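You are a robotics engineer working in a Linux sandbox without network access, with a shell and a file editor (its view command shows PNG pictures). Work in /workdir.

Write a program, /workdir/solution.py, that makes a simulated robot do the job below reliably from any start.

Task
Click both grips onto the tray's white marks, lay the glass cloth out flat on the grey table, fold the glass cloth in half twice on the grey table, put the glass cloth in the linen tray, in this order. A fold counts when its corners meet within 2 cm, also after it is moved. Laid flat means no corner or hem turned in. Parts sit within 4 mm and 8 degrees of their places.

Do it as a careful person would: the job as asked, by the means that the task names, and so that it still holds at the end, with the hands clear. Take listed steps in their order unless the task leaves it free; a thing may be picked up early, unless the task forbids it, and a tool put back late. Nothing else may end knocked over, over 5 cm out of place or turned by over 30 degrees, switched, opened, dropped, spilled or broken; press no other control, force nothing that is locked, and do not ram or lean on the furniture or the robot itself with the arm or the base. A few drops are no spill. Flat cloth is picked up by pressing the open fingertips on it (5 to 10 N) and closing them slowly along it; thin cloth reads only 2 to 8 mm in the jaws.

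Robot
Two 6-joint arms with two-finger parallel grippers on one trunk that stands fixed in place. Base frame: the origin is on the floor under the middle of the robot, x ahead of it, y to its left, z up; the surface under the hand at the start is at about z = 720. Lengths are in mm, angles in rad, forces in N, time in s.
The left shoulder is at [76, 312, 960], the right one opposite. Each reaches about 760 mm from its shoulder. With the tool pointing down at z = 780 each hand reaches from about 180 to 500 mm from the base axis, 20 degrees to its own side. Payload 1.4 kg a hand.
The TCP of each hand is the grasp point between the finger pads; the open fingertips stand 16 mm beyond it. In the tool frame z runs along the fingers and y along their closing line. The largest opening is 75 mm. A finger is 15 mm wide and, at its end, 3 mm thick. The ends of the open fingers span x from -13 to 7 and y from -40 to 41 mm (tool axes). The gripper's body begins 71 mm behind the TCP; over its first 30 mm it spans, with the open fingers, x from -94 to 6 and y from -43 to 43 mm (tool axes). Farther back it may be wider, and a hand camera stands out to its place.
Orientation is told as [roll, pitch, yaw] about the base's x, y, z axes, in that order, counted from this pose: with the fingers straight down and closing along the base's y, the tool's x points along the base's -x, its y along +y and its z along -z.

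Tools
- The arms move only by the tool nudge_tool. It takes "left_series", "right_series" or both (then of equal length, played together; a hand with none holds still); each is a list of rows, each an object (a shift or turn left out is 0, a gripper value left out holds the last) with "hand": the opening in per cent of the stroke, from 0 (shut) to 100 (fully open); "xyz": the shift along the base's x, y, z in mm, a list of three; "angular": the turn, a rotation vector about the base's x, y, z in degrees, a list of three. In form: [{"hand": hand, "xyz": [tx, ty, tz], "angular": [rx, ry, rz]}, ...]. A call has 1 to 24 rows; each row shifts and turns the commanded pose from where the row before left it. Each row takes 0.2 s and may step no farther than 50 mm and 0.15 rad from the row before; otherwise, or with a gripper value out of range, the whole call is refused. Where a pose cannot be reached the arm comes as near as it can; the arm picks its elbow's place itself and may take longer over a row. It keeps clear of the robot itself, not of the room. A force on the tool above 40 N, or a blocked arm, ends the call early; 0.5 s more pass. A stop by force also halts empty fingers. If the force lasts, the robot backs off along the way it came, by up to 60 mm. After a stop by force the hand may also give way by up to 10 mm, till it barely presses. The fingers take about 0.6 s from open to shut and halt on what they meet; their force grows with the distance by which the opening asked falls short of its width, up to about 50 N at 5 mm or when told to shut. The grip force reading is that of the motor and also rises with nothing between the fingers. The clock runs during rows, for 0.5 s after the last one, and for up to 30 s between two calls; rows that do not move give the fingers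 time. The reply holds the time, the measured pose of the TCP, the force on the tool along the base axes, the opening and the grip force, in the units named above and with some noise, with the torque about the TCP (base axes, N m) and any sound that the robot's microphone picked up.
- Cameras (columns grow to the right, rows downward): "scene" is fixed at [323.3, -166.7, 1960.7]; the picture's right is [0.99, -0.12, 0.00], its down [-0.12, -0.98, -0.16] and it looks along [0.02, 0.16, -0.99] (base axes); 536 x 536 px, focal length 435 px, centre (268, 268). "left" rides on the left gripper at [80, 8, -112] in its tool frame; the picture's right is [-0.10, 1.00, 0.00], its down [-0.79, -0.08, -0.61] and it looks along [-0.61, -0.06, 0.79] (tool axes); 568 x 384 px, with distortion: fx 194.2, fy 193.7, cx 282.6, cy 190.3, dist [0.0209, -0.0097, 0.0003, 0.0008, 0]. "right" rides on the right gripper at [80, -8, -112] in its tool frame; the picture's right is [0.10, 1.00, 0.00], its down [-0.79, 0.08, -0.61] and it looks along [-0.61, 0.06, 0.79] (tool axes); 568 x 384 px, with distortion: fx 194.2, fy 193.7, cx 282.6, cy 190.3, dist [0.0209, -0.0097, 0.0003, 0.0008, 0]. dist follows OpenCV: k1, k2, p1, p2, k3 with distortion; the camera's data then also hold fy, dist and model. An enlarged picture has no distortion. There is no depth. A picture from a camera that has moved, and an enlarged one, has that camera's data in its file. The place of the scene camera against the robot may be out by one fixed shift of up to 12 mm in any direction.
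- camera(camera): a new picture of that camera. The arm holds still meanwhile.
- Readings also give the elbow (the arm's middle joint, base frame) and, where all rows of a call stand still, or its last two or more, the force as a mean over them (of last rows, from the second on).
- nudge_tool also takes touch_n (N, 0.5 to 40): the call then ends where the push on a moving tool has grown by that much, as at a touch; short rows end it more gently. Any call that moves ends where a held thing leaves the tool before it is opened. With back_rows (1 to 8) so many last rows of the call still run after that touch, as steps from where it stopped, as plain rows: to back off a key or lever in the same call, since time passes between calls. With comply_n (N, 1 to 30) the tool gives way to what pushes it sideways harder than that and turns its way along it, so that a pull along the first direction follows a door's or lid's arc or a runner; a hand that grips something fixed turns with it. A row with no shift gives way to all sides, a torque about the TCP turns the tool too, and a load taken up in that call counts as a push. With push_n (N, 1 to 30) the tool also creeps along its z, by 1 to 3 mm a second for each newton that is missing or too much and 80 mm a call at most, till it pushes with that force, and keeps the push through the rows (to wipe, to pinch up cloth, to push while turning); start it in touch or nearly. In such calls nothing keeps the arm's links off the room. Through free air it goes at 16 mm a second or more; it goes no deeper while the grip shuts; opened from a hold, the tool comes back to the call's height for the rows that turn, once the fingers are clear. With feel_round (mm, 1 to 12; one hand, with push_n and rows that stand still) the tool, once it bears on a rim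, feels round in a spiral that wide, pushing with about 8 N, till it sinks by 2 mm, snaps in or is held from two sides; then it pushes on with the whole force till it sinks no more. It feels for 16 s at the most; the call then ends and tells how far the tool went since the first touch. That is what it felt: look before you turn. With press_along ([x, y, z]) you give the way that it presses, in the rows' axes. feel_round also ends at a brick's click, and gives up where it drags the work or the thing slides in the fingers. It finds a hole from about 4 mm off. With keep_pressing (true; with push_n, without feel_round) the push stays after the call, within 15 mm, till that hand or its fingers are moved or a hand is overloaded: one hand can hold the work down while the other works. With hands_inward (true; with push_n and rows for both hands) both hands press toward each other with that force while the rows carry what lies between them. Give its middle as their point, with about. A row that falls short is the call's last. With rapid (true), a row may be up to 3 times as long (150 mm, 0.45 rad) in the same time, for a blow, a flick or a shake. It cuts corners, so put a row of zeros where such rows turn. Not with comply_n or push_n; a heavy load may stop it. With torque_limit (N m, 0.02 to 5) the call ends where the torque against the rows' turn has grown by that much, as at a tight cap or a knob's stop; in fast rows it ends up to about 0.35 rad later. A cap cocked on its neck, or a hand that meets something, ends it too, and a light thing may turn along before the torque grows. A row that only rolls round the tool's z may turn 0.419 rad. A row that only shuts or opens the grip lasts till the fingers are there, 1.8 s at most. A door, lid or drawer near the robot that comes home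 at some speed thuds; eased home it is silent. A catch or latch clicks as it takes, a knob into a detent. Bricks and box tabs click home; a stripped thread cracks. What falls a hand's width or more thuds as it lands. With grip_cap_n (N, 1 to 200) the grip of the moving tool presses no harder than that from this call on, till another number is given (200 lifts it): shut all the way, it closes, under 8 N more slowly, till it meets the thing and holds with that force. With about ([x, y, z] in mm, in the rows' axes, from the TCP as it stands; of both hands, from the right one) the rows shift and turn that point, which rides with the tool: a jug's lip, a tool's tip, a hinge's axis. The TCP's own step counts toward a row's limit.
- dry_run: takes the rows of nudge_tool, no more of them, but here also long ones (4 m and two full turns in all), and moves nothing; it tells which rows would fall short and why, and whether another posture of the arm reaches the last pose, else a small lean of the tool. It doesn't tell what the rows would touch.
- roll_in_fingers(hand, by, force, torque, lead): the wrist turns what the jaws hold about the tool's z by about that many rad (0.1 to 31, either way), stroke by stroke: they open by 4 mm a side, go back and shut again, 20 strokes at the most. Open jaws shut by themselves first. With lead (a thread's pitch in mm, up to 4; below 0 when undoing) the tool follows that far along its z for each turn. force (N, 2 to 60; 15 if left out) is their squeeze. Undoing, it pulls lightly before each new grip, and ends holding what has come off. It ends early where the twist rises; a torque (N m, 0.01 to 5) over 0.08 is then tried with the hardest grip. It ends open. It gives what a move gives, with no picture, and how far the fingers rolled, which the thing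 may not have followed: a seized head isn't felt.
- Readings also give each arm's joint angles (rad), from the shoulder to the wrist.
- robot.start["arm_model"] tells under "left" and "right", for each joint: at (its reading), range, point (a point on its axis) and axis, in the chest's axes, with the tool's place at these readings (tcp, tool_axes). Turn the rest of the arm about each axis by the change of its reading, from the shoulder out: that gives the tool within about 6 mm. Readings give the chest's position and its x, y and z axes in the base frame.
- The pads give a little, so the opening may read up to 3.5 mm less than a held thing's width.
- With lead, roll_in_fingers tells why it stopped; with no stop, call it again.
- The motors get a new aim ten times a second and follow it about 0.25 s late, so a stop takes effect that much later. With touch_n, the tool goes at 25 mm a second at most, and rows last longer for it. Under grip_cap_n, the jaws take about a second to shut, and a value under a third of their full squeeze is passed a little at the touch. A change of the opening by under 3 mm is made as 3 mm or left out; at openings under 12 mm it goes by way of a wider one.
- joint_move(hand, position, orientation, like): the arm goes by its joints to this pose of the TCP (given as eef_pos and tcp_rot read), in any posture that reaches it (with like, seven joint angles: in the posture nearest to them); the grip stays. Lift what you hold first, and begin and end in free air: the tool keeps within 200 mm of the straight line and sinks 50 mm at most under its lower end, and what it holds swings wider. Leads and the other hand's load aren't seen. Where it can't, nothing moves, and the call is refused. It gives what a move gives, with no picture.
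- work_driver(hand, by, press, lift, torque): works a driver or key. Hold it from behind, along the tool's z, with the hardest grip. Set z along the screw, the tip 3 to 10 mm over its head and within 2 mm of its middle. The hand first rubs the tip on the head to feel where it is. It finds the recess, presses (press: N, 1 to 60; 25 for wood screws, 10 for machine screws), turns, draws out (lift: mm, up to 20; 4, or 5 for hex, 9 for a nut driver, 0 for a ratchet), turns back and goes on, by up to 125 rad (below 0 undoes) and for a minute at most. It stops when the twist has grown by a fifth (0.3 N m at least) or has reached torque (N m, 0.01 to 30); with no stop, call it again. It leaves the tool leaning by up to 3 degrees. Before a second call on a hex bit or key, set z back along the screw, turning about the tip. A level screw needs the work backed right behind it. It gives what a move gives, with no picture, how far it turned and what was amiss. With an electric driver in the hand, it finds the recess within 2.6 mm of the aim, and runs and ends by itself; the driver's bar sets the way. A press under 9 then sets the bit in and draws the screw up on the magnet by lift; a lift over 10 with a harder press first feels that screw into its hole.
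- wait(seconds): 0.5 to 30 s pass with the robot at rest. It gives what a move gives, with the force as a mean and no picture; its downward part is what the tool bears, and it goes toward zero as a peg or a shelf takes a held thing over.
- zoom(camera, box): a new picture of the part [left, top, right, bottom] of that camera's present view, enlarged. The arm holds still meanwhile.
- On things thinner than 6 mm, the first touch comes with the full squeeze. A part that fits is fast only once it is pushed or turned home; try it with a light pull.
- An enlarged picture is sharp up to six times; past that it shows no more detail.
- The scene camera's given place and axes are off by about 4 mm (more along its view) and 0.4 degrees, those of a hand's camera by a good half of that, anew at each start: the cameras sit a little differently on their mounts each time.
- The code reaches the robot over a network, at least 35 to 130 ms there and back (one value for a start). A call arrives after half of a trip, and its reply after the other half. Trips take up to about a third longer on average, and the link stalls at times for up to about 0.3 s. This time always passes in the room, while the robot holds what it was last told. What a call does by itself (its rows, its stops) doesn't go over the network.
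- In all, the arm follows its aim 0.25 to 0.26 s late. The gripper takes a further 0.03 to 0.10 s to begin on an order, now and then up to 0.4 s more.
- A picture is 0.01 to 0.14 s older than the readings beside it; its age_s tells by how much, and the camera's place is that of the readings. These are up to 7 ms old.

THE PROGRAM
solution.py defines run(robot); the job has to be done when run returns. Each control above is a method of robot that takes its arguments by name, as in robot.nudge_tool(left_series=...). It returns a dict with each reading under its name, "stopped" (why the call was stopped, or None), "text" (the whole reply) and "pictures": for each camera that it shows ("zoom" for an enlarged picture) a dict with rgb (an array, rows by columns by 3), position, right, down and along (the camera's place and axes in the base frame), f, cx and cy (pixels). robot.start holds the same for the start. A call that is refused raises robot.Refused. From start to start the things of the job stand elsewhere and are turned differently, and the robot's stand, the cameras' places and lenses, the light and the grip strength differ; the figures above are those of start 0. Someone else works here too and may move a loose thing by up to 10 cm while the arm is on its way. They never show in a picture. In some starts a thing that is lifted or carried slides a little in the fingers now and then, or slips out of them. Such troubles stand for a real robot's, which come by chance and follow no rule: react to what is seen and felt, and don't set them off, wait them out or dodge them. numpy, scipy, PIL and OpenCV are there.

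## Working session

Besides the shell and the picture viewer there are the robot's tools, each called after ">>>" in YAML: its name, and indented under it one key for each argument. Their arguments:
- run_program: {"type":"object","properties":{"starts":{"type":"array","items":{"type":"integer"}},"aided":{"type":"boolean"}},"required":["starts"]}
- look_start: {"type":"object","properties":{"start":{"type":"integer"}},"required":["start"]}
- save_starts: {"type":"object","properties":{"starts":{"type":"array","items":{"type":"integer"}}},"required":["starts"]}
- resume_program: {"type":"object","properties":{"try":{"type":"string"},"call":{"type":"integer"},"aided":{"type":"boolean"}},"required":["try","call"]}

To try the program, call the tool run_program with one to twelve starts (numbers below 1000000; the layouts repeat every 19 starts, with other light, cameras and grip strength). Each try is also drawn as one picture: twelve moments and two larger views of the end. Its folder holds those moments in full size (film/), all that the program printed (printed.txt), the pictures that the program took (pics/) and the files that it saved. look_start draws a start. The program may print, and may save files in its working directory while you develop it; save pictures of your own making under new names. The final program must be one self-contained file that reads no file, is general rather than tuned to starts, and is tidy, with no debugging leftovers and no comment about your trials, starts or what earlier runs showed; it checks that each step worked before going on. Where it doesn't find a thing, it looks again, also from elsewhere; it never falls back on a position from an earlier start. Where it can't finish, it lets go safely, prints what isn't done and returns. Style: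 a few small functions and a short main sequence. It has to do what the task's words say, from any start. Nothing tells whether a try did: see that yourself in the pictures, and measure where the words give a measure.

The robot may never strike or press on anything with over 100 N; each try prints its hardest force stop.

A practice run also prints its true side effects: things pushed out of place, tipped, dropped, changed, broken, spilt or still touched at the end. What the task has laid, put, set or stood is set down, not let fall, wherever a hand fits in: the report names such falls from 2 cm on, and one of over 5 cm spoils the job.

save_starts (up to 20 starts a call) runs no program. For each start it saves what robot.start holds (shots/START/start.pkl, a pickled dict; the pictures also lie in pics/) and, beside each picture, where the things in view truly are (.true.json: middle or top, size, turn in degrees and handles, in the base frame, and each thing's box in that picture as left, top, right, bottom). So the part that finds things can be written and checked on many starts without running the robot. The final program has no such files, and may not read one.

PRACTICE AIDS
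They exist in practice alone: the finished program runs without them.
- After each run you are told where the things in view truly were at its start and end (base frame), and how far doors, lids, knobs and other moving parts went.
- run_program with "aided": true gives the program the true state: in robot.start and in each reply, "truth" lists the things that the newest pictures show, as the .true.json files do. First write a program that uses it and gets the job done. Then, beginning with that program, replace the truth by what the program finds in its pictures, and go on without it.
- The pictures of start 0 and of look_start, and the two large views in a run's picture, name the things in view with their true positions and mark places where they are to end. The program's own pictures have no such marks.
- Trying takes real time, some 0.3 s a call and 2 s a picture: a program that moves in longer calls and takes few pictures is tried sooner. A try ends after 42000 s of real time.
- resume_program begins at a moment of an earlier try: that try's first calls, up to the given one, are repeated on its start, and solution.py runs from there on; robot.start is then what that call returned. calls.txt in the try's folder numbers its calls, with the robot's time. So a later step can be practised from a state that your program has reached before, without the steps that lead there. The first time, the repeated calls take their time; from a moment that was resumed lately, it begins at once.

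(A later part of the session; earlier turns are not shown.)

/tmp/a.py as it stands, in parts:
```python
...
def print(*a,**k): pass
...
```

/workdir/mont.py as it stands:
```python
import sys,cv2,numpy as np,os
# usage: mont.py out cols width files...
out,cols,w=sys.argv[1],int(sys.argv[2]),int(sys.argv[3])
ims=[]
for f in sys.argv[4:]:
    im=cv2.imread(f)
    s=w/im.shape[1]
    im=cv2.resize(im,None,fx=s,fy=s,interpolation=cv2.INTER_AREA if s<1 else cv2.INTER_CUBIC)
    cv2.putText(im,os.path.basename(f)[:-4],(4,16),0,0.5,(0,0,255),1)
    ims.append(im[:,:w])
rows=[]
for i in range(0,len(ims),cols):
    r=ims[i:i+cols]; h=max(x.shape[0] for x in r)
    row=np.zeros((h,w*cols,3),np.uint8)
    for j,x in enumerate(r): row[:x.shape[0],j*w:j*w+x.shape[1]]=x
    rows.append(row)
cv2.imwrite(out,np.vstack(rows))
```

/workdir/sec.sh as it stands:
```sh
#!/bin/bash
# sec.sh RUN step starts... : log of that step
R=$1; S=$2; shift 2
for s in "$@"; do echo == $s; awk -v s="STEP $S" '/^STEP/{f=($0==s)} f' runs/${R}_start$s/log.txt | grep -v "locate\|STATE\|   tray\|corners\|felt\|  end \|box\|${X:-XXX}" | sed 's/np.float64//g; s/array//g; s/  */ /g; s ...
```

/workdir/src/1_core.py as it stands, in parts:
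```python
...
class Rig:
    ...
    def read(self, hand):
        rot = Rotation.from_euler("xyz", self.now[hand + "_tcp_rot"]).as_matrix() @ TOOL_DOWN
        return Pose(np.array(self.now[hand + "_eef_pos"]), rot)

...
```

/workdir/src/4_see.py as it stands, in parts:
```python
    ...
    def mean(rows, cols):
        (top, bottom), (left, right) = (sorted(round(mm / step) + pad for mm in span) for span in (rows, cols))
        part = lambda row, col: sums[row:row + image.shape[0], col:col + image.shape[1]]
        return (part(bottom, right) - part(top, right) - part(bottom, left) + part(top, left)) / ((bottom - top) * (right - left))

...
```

View /workdir/m.png

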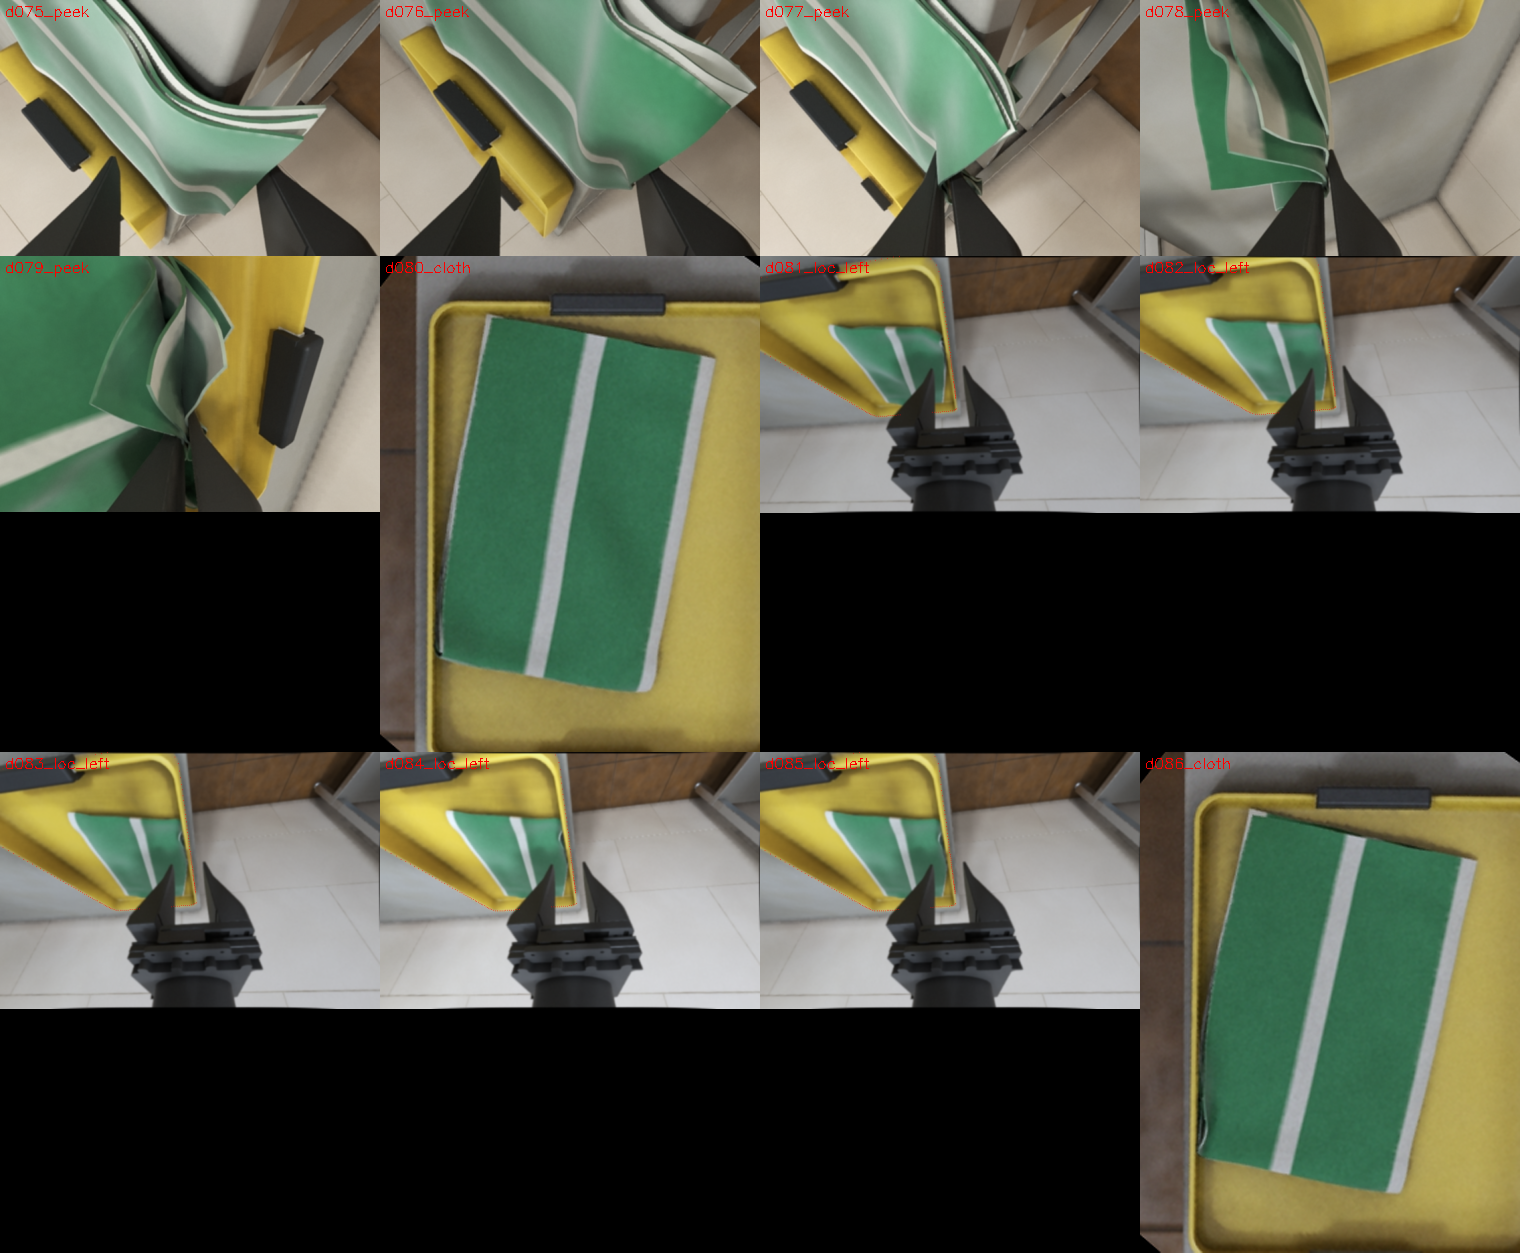

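```bash
cd /workdir && cat > dev/u20.py <<'E'
import sys,glob,re,numpy as np
rows=[]
for run in sys.argv[1:]:
  for d in sorted(glob.glob(f'runs/{run}_start*')):
    try: T=open(d+'/log.txt').read()
    except: continue
    if 'STEP stow' not in T: continue
    pre=T.split('STEP stow')[-2]
    T=T.split('STEP stow')[-1].split('STEP home')[0]
    f=lambda s:[float(x) for x in re.findall(r'-?\d+\.?\d*',s)]
    try:
      tr=f([l for l in T.split('\n') if l.startswith('   tray')][-1]); b=f([l for l in T.split('\n') if l.startswith('   box')][-1])
      b0=f([l for l in pre.split('\n') if l.startswith('   box')][-1])
    except: continue
    r=[b[0]-tr[0],b[1]-tr[1],(b[5]-tr[2])%180-90,b[3],b[4],b0[5]]
    rows.append(r); print(d,np.round(r,0), [l.strip() for l in T.split('\n') if 'holding' in l][-1:])
print(np.mean(rows,0).round(1),np.std(rows,0).round(1))
E
python3 dev/u20.py 185 188 195; W=230 ./sec.sh 195 fold2 147; W=230 ./sec.sh 195 unroll 147; ls runs/195_start147/d*.png | sed 's/.*\///' | tr '\n' ' '
```

```text
runs/185_start103 [ 19.   9.  -1. 252. 162.   2.] ['holding left [727.7 317.3 831.5] -28 -5']
runs/185_start104 [  7.  12.  -2. 247. 155.   1.] ['holding left [735.  246.2 831.5] -28 0']
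runs/185_start112 [ 26.  20. -10. 252. 156.   2.] ['holding left [730.9 392.2 831.5] -42 -10']
runs/185_start114 [ 10.  16.   0. 250. 157.   2.] ['holding left [727.1 308.6 831.5] -28 0']
runs/185_start115 [ 22.  11.  -1. 252. 157.   0.] ['holding left [727.5 304.4 831.5] -35 0']
runs/185_start116 [  9.  11.  -0. 251. 156.   0.] ['holding left [743.4 366.  831.5] -35 -5']
runs/185_start117 [  3.  10.  -0. 250. 157.   3.] ['holding left [747.3 353.1 831.5] -35 0']
runs/185_start118 [ 14.  15.  -5. 255. 157.   3.] ['holding left [739.5 324.  831.5] -35 0']
runs/185_start119 [  0.  15.  -2. 247. 155.   2.] ['holding left [743.9 303.3 831.5] -35 0']
runs/185_start500 [  6.  21.  -6. 250. 156.   1.] ['holding left [729.8 397.2 831.5] -35 -5']
runs/185_start506 [  6.  13.   2. 251. 157.   6.] ['holding left [740.3 320.  831.5] -35 0']
runs/185_start511 [ 31.  21.  -7. 249. 154.   3.] ['holding left [727.2 393.4 831.5] -35 -15']
runs/188_start127 [ 18.  29.  -8. 245. 143.   6.] ['holding left [739.3 397.6 831.5] -35 -25']
runs/188_start128 [ 15.   7.   1. 251. 156.   0.] ['holding left [738.1 317.8 831.5] -35 0']
runs/188_start137 [ 24.  11.   1. 250. 156.   0.] ['holding left [734.4 303.1 831.5] -28 0']
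runs/188_start139 [ 16.  18.  -6. 247. 159.   2.] ['holding left [725.4 396.5 831.5] -28 -10']
runs/188_start140 [  5.  13.  -2. 252. 157.   0.] ['holding left [736.6 352.3 831.5] -35 0']
runs/188_start141 [ 20.   9.   1. 251. 159.   0.] ['holding left [740.7 319.3 831.5] -28 0']
runs/188_start142 [ 18.   9.  -0. 248. 157.   0.] ['holding left [743.4 262.7 831.5] -35 0']
runs/188_start143 [ 12.  10.   6. 255. 175.  11.] ['holding left [741.6 400.4 831.5] -42 -5']
runs/188_start144 [ 10.  10.   1. 250. 158.   5.] ['holding left [741.4 347.  831.5] -28 -15']
runs/188_start145 [  6.  20.  -2. 250. 155.   2.] ['holding left [745.9 308.4 831.5] -28 0']
runs/188_start146 [  6.  21.  -7. 250. 155.   1.] ['holding left [730.4 395.5 831.5] -35 -25']
runs/188_start384 [ 12.  15.  -2. 251. 158.   2.] ['holding left [743.8 313.7 831.5] -28 0']
runs/195_start127 [ 13.  32.  -7. 248. 162.   4.] ['holding left [744.3 395.9 831.5] -42 -15']
runs/195_start143 [ 22.  25.   4. 249. 174.   0.] ['holding left [746.6 398.4 831.5] -42 -10']
runs/195_start144 [ 10.  18.  -2. 251. 158.   2.] ['holding left [741.6 349.2 831.5] -35 0']
runs/195_start147 [  5.   4.   2. 250. 165.   5.] ['holding left [738.  316.2 831.5] -35 0']
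runs/195_start148 [  0.  14.   1. 252. 157.   0.] ['holding left [737.4 312.  831.5] -35 0']
runs/195_start149 [ 16.  24.  -4. 249. 157.   1.] ['holding left [731.1 397.2 831.5] -35 -10']
runs/195_start150 [ 22.  28. -10. 252. 155.   0.] ['holding left [735.6 394.1 831.5] -42 -15']
runs/195_start151 [ 13.  11.  -2. 250. 159.   0.] ['holding left [727.8 300.2 831.5] -35 0']
runs/195_start152 [ 29.  12.  -1. 249. 158.   0.] ['holding left [728.7 303.8 831.5] -28 -10']
runs/195_start153 [ 23.   4.  -1. 251. 156.   4.] ['holding left [729.3 318.5 831.5] -28 0']
runs/195_start154 [  9.  17.  -2. 250. 158.   1.] ['holding left [731.  357.2 831.5] -28 0']
runs/195_start155 [ -4.  17.  -7. 253. 157.  -0.] ['holding left [731.1 356.9 831.5] -35 0']
[ 13.1  15.3  -2.2 250.3 157.9   1.9] [8.3 6.6 3.7 2.1 5.2 2.4]
== 147
STEP fold2
 peek pressed [[438, -347, 737]] c0 [349 126 722] 0-3 [ -5 495 -1] 1-2 [ 0 494 0] 0-1 [-9 4 1] 3-2 [-4 3 2]
 peek gathered [[439, -342, 738]] c0 [348 116 723] 0-3 [-13 494 1] 1-2 [ -6 495 0] 0-1 [-10 3 2] 3-2 [-3 4 1]
 shut [([3.7, 3.3, 3.6])]
 peek pinched [4.7] [[436, -343, 754]] c0 [350 98 723] 0-3 [-20 486 -7] 1-2 [-13 487 -3] 0-1 [-9 1 2] 3-2 [-2 2 6]
 LOOSE 207 312
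 LOOSE 234 272
 rel [ 9.2 -73.1 74.4]
 rel [ -1.9 -38.8 58.4]
 rel [ 2.5 -1.3 14.2]
 T [[351, 102, 723], [361, 100, 721], [394, 12, 729], [374, 56, 731]] 0.25 760.0  [10.4 94.3 48.4 52. 99.9 47. ] {}
 rolled 91.75
== 147
STEP unroll
 peek pinned [[402, -1, 741]] c0 [351 102 723] 0-3 [-22 46 -7] 1-2 [-31 87 -8] 0-1 [-10 2 2] 3-2 [-19 43 1]
 peek stroked [[404, 19, 741]] c0 [348 90 722] 0-3 [-31 34 -17] 1-2 [-43 47 -4] 0-1 [-9 2 1] 3-2 [-21 15 14]
 T [[348, 89, 723], [357, 87, 721], [386, 43, 754], [375, 62, 747]] 0.26 754.0  [ 9.4 62.2 23. 45.1 67.2 40.3] {}
 rolled 59.0
STEP unroll
 LOOSE 316 527
 peek pinned [[405, 15, 741]] c0 [348 90 723] 0-3 [-28 29 -25] 1-2 [-36 50 -31] 0-1 [-9 2 2] 3-2 [-17 23 -4]
 peek stroked [[406, 34, 741]] c0 [346 76 722] 0-3 [-26 -5 -4] 1-2 [-13 -5 -5] 0-1 [-9 2 1] 3-2 [4 2 0]
 T [[345, 76, 723], [354, 74, 721], [367, 78, 731], [371, 81, 725]] 0.26 746.0  [ 9.4 16.9 7.8 26.6 23.5 18.8] {}
 rolled 18.5
d001_loc_left.png d002_loc_left.png d003_loc_left.png d004_loc_left.png d005_loc_left.png d006_loc_left.png d007_loc_left.png d008_loc_left.png d009_loc_left.png d010_loc_left.png d011_loc_left.png d012_loc_right.png d013_loc_right.png d014_loc_left.png d015_cloth.png d016_close.png d017_peek.png d018_cloth.png d019_close.png d020_close.png d021_close.png d022_peek.png d023_peek.png d024_peek.png d025_close.png d026_close.png d027_close.png d028_peek.png d029_peek.png d030_peek.png d031_peek.png d032_peek.png d033_peek.png d034_peek.png d035_peek.png d036_peek.png d037_peek.png d038_cloth.png d039_loc_left.png d040_loc_right.png d041_loc_left.png d042_loc_right.png d043_peek.png d044_peek.png d045_peek.png d046_peek.png d047_peek.png d048_peek.png d049_peek.png d050_peek.png d051_peek.png d052_peek.png d053_cloth.png d054_loc_right.png d055_loc_right.png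 d056_peek.png d057_peek.png d058_peek.png d059_loc_right.png d060_loc_right.png d061_loc_right.png d062_loc_right.png d063_cloth.png d064_loc_left.png d065_loc_left.png d066_peek.png d067_peek.png d068_cloth.png d069_loc_left.png d070_loc_left.png d071_peek.png d072_peek.png d073_cloth.png d074_loc_left.png d075_loc_left.png d076_peek.png d077_peek.png d078_cloth.png d079_loc_left.png d080_loc_left.png d081_peek.png d082_cloth.png d083_loc_left.png d084_peek.png d085_peek.png d086_peek.png d087_peek.png d088_peek.png d089_cloth.png d090_loc_left.png d091_loc_left.png d092_cloth.png 
```

```bash
cd /workdir && python3 mont.py m.png 4 420 $(ls runs/195_start147/d05[6-9]*.png runs/195_start147/d06[0-3]*.png runs/195_start147/d06[6-8]*.png runs/195_start147/d07[1-3]*.png runs/195_start147/d078*.png runs/195_start147/d089*.png); grep "locate#5[4-9]\|locate#6[0-2]" runs/195_start147/log.txt | cut -c1-200; sed -n '/STEP fold2/,/STEP unroll/p' runs/195_start147/log.txt | grep holding
```

```text
   locate#54 right chg [-2.8  2.9 -1.7] [0.2 0.7 0. ] err [-5.   6.2  2.6] [-0.7  3.3  0.3] sd [0.5 0.7 0.9] [0.3 0.2 0.1] fit 1015 / 1295 chi 1.7
   locate#55 right chg [-1.6  2.   1.9] [0.  0.4 0.2] err [-6.6  9.1 -1.8] [-0.5  4.   0.3] sd [0.4 0.4 0.7] [0.2 0.3 0.1] fit 1025 / 1248 chi 4.4
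   locate#59 right chg [ 15.1 -10.6  -8.6] [ 1.5 -1.3 -0.2] err [-21.2   7.8   0.8] [-3.3  2.2  0.5] sd [2.8 5.4 7. ] [0.7 0.4 0.7] fit 312 / 455 chi 4.1
   locate#60 right chg [-2.8 -0.1  6.6] [0.1 0.7 0.2] err [-6.1 -2.8 -7.9] [-1.8  0.9  0.3] sd [2.9 2.9 2.7] [1.5 1.1 0.9] fit 272 / 1142 chi 0.3
   locate#61 right chg [-1.4  1.9  1.2] [-0.5 -0.4 -0.1] err [-9.4 -3.6 -1.4] [-1.9  1.5  0.5] sd [1.3 1.7 1.2] [1.  0.9 0.5] fit 306 / 1283 chi 0.4
   locate#62 right chg [ 0.7 -2.2  0. ] [0.  0.4 0.3] err [-12.2  -2.7  -1.1] [-2.5  0.9  0.4] sd [0.4 0.8 0.8] [0.9 0.8 0.5] fit 255 / 1284 chi 0.9
```

View /workdir/m.png

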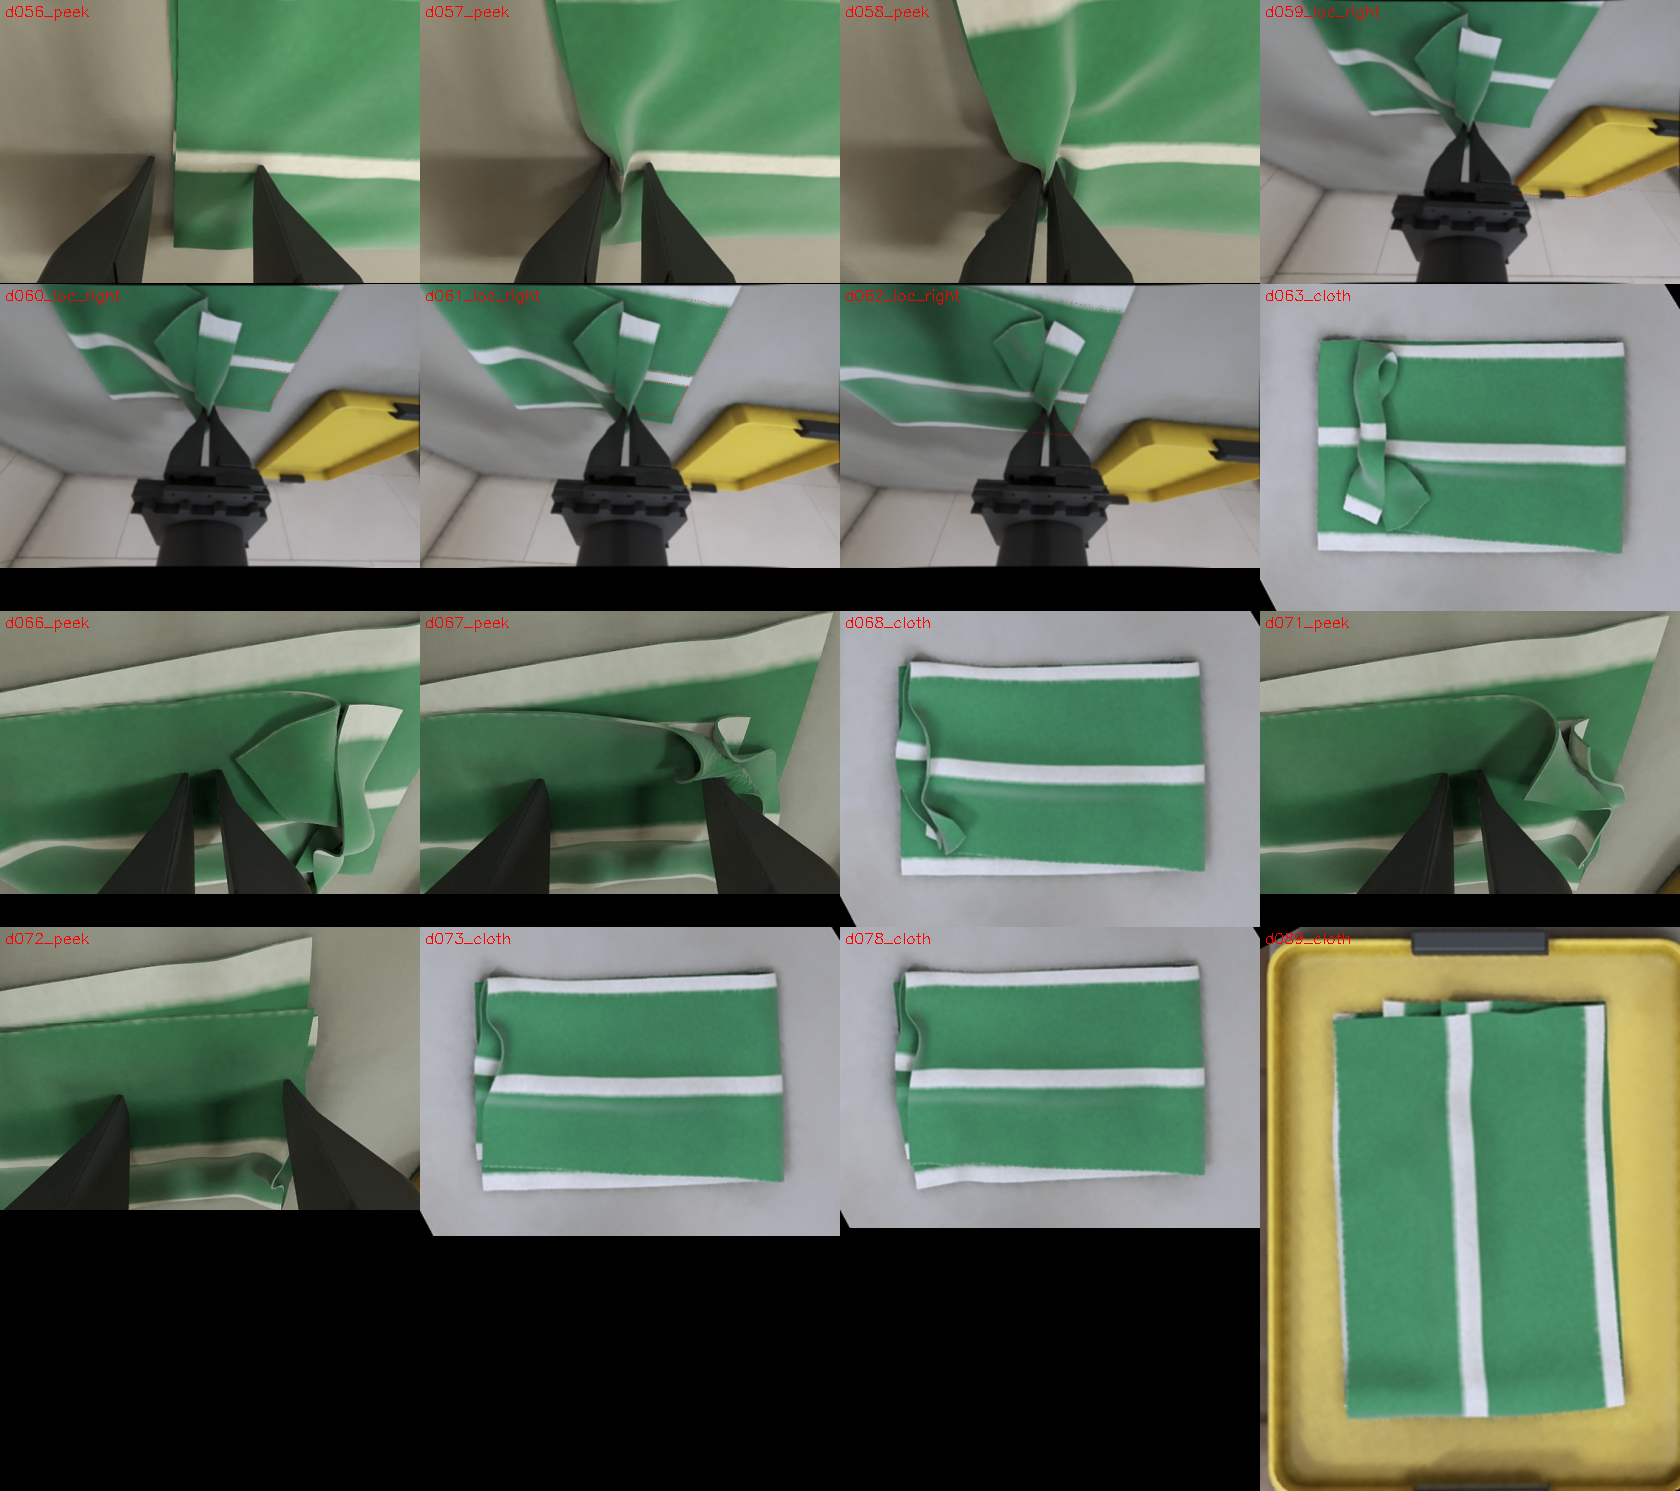

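```bash
cd /workdir && cat > dev/u21.py <<'E'
import sys,glob,re,numpy as np
f=lambda s:[float(x) for x in re.findall(r'-?\d+\.?\d*',s)]
for run in sys.argv[1:]:
  for d in sorted(glob.glob(f'runs/{run}_start*')):
    try: T=open(d+'/log.txt').read()
    except: continue
    if 'STEP fold2' not in T: continue
    S=T.split('STEP fold2')[1].split('STEP ')[0].split('\n')
    g=lambda k:[l for l in S if k in l]
    try:
      pr=g('peek pressed')[0]; pi=g('peek pinched')[0]
      def c(l):
        c0=np.array(f(l.split('c0')[1].split('0-3')[0])); c3=c0-f(l.split('0-3')[1].split('1-2')[0]); c2=c3-f(l.split('3-2')[1]); return c0,c3,c2
      a,b=c(pr),c(pi)
      w=f(pi)[0]; sh=f(g('shut')[0]); ro=f(g('rolled')[0])[0]
      fin=f([l for l in T.split('\n') if 'TRUE cloth' in l][-1].split('13:')[1])
      hold=[f(l)[-2:] for l in g('holding')]
      print(d[5:].ljust(14),'w',w,'shut',sh,'dc0',(b[0]-a[0])[:2],'dc3',(b[1]-a[1]),'3-2',(a[1]-a[2])[:2],'rolled',round(ro),T.count('STEP unroll'),'max',max(fin), hold[-1:] )
    except Exception as e: print(d,'?',e)
E
python3 dev/u21.py 178 185 188 195
```

```text
runs/178_start501 ? list index out of range
runs/178_start502 ? list index out of range
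runs/178_start503 ? list index out of range
runs/178_start504 ? list index out of range
runs/178_start505 ? list index out of range
runs/178_start506 ? list index out of range
runs/178_start507 ? list index out of range
runs/178_start508 ? list index out of range
runs/178_start509 ? list index out of range
runs/178_start510 ? list index out of range
185_start103   w 4.6 shut [2.2, 0.5, 3.4] dc0 [  0. -24.] dc3 [ 12. -17.  -2.] 3-2 [-9.  9.] rolled 23 0 max 10.2 []
185_start104   w 4.8 shut [2.3, 1.3, 3.9] dc0 [  1. -10.] dc3 [  9. -11.  -2.] 3-2 [-7.  1.] rolled 14 0 max 13.3 []
185_start112   w 4.5 shut [1.8, 1.3, 1.9] dc0 [ -2. -18.] dc3 [ 3. -9. -2.] 3-2 [-7.  3.] rolled 25 0 max 18.3 [[14.0, 10.0]]
185_start114   w 4.2 shut [2.2, 1.0, 2.8] dc0 [  0. -17.] dc3 [  9. -12.  -2.] 3-2 [-9.  4.] rolled 12 0 max 9.7 []
185_start115   w 3.9 shut [1.1, 1.9, 2.7] dc0 [  0. -10.] dc3 [12. -8.  6.] 3-2 [-10.   3.] rolled 13 0 max 11.9 [[0.0, 5.0]]
185_start116   w 3.9 shut [2.2, 0.1, 3.7] dc0 [ -1. -18.] dc3 [  8. -14.  -2.] 3-2 [-8.  3.] rolled 88 1 max 15.9 [[7.0, 10.0]]
runs/185_start117 ? list index out of range
185_start118   w 4.2 shut [0.6, 2.8, 2.7] dc0 [  0. -11.] dc3 [  9. -10.   5.] 3-2 [-8.  1.] rolled 12 0 max 16.0 []
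185_start119   w 3.8 shut [2.3, 3.0, 3.7] dc0 [  0. -20.] dc3 [  8. -14.   1.] 3-2 [-7.  6.] rolled 29 0 max 16.7 []
185_start500   w 4.9 shut [1.7, 3.0, 2.3] dc0 [ -2. -18.] dc3 [  9. -12.  -2.] 3-2 [-6.  4.] rolled 11 0 max 16.3 [[7.0, 15.0]]
185_start506   w 4.0 shut [0.6, 1.0, 2.5] dc0 [  0. -13.] dc3 [ 11. -12.   5.] 3-2 [-9.  6.] rolled 21 0 max 13.4 [[0.0, 5.0]]
185_start511   w 4.3 shut [1.3, 1.4, 2.3] dc0 [  0. -18.] dc3 [19. -9.  3.] 3-2 [-10.   5.] rolled 14 0 max 8.4 [[7.0, 10.0]]
188_start127   w 4.0 shut [1.5, 3.7, 2.8] dc0 [-1. -9.] dc3 [ 8. -5.  2.] 3-2 [-8.  1.] rolled 10 0 max 20.0 [[14.0, 10.0]]
188_start128   w 4.1 shut [3.8, 2.9, 3.4] dc0 [ -1. -22.] dc3 [ 10. -15.  -2.] 3-2 [-9.  5.] rolled 14 0 max 14.0 []
188_start137   w 4.3 shut [1.7, -0.2, 2.5] dc0 [  0. -18.] dc3 [  2. -11.  -2.] 3-2 [-10.   3.] rolled 16 0 max 10.6 []
188_start139   w 4.5 shut [1.7, 3.2, 2.9] dc0 [ -3. -14.] dc3 [  9. -10.   3.] 3-2 [-6.  1.] rolled 69 1 max 9.3 [[7.0, 10.0]]
188_start140   w 4.6 shut [0.9, 2.0, 3.3] dc0 [  0. -13.] dc3 [  9. -11.   5.] 3-2 [-7.  2.] rolled 11 0 max 12.4 [[7.0, 5.0]]
188_start141   w 3.8 shut [1.9, 2.9, 3.5] dc0 [  0. -20.] dc3 [ 10. -12.  -2.] 3-2 [-9.  7.] rolled 22 0 max 12.2 []
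188_start142   w 3.8 shut [1.0, 1.5, 2.9] dc0 [ -1. -15.] dc3 [ 10. -14.   5.] 3-2 [-9.  7.] rolled 9 0 max 11.6 []
188_start143   w 4.6 shut [1.8, 2.0, 2.9] dc0 [ -1. -14.] dc3 [  5. -10.  -3.] 3-2 [-5.  2.] rolled 22 0 max 21.1 [[14.0, 10.0]]
188_start144   w 4.8 shut [1.3, 3.2, 2.5] dc0 [  0. -19.] dc3 [ 10. -10.  -1.] 3-2 [-9.  3.] rolled 23 0 max 8.2 [[0.0, 5.0]]
188_start145   w 4.4 shut [-0.6, 1.3, 2.4] dc0 [  0. -14.] dc3 [ 10. -10.   7.] 3-2 [-9.  3.] rolled 12 0 max 11.0 []
188_start146   w 4.1 shut [3.3, 1.2, 3.0] dc0 [ -1. -17.] dc3 [  5. -13.  -3.] 3-2 [-8.  5.] rolled 26 0 max 13.7 [[7.0, 15.0]]
188_start384   w 4.1 shut [2.4, 1.4, 2.9] dc0 [  0. -16.] dc3 [ 12. -12.  -4.] 3-2 [-9.  3.] rolled 26 0 max 11.2 []
195_start127   w 6.1 shut [2.3, 3.1, 3.1] dc0 [  1. -18.] dc3 [ 11. -11.  -2.] 3-2 [-4.  3.] rolled 85 1 max 14.0 [[14.0, 10.0]]
195_start143   w 4.0 shut [2.4, 0.4, 2.2] dc0 [  1. -29.] dc3 [ 13. -20.   4.] 3-2 [-4.  3.] rolled 29 0 max 10.7 [[14.0, 10.0]]
195_start144   w 5.1 shut [1.5, 2.7, 2.7] dc0 [  0. -15.] dc3 [ 11. -11.   3.] 3-2 [-6.  3.] rolled 22 0 max 7.3 [[7.0, 5.0]]
195_start147   w 4.7 shut [3.7, 3.3, 3.6] dc0 [  1. -28.] dc3 [ 16. -19.   7.] 3-2 [-4.  3.] rolled 92 2 max 32.9 []
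195_start148   w 4.6 shut [1.6, 2.3, 3.8] dc0 [  0. -22.] dc3 [ 11. -13.   0.] 3-2 [-6.  3.] rolled 18 0 max 8.1 [[0.0, 5.0]]
195_start149   w 5.9 shut [1.1, 3.2, 2.7] dc0 [ -1. -17.] dc3 [  7. -11.  -2.] 3-2 [-3.  3.] rolled 9 0 max 8.6 [[14.0, 10.0]]
195_start150   w 5.0 shut [2.3, 2.6, 2.2] dc0 [ -1. -17.] dc3 [  8. -11.  -1.] 3-2 [-5.  3.] rolled 17 0 max 15.4 [[7.0, 20.0]]
195_start151   w 4.0 shut [2.6, 2.0, 3.3] dc0 [  1. -20.] dc3 [ 11. -16.  -3.] 3-2 [-6.  3.] rolled 66 1 max 10.8 []
195_start152   w 5.2 shut [2.0, 0.6, 2.1] dc0 [  1. -22.] dc3 [ 12. -18.  -3.] 3-2 [-6.  3.] rolled 8 0 max 8.7 []
195_start153   w 4.1 shut [1.5, 2.1, 2.4] dc0 [ -1. -18.] dc3 [ 12. -13.  -2.] 3-2 [-7.  2.] rolled 18 0 max 17.6 [[0.0, 5.0]]
195_start154   w 5.0 shut [0.9, 3.3, 3.1] dc0 [  0. -17.] dc3 [ 9. -9. -1.] 3-2 [-4.  2.] rolled 67 1 max 6.3 [[7.0, 5.0]]
195_start155   w 5.1 shut [3.2, 0.2, 2.4] dc0 [  0. -20.] dc3 [ 11. -15.  -2.] 3-2 [-6.  3.] rolled 23 0 max 7.1 [[7.0, 5.0]]
```

```bash
cd /workdir && F=""; for s in 127 151 154 143 144 148 149 152; do n=$(sed -n '/STEP fold2/,/rolled/p' runs/195_start$s/log.txt | grep -o "locate#[0-9]*" | tail -1 | sed 's/.*#//'); a=$(printf "%03d" $n); b=$(printf "%03d" $((n+1))); python3 -c "
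import cv2
im=cv2.imread('runs/195_start$s/d${a}_loc_right.png')[0:230,120:460]
cv2.imwrite('/tmp/s$s.png',cv2.resize(im,None,fx=2,fy=2))"; F="$F /tmp/s$s.png runs/195_start$s/d${b}_cloth.png"; done; python3 mont.py m.png 4 420 $F
```

```text
(no output)
```

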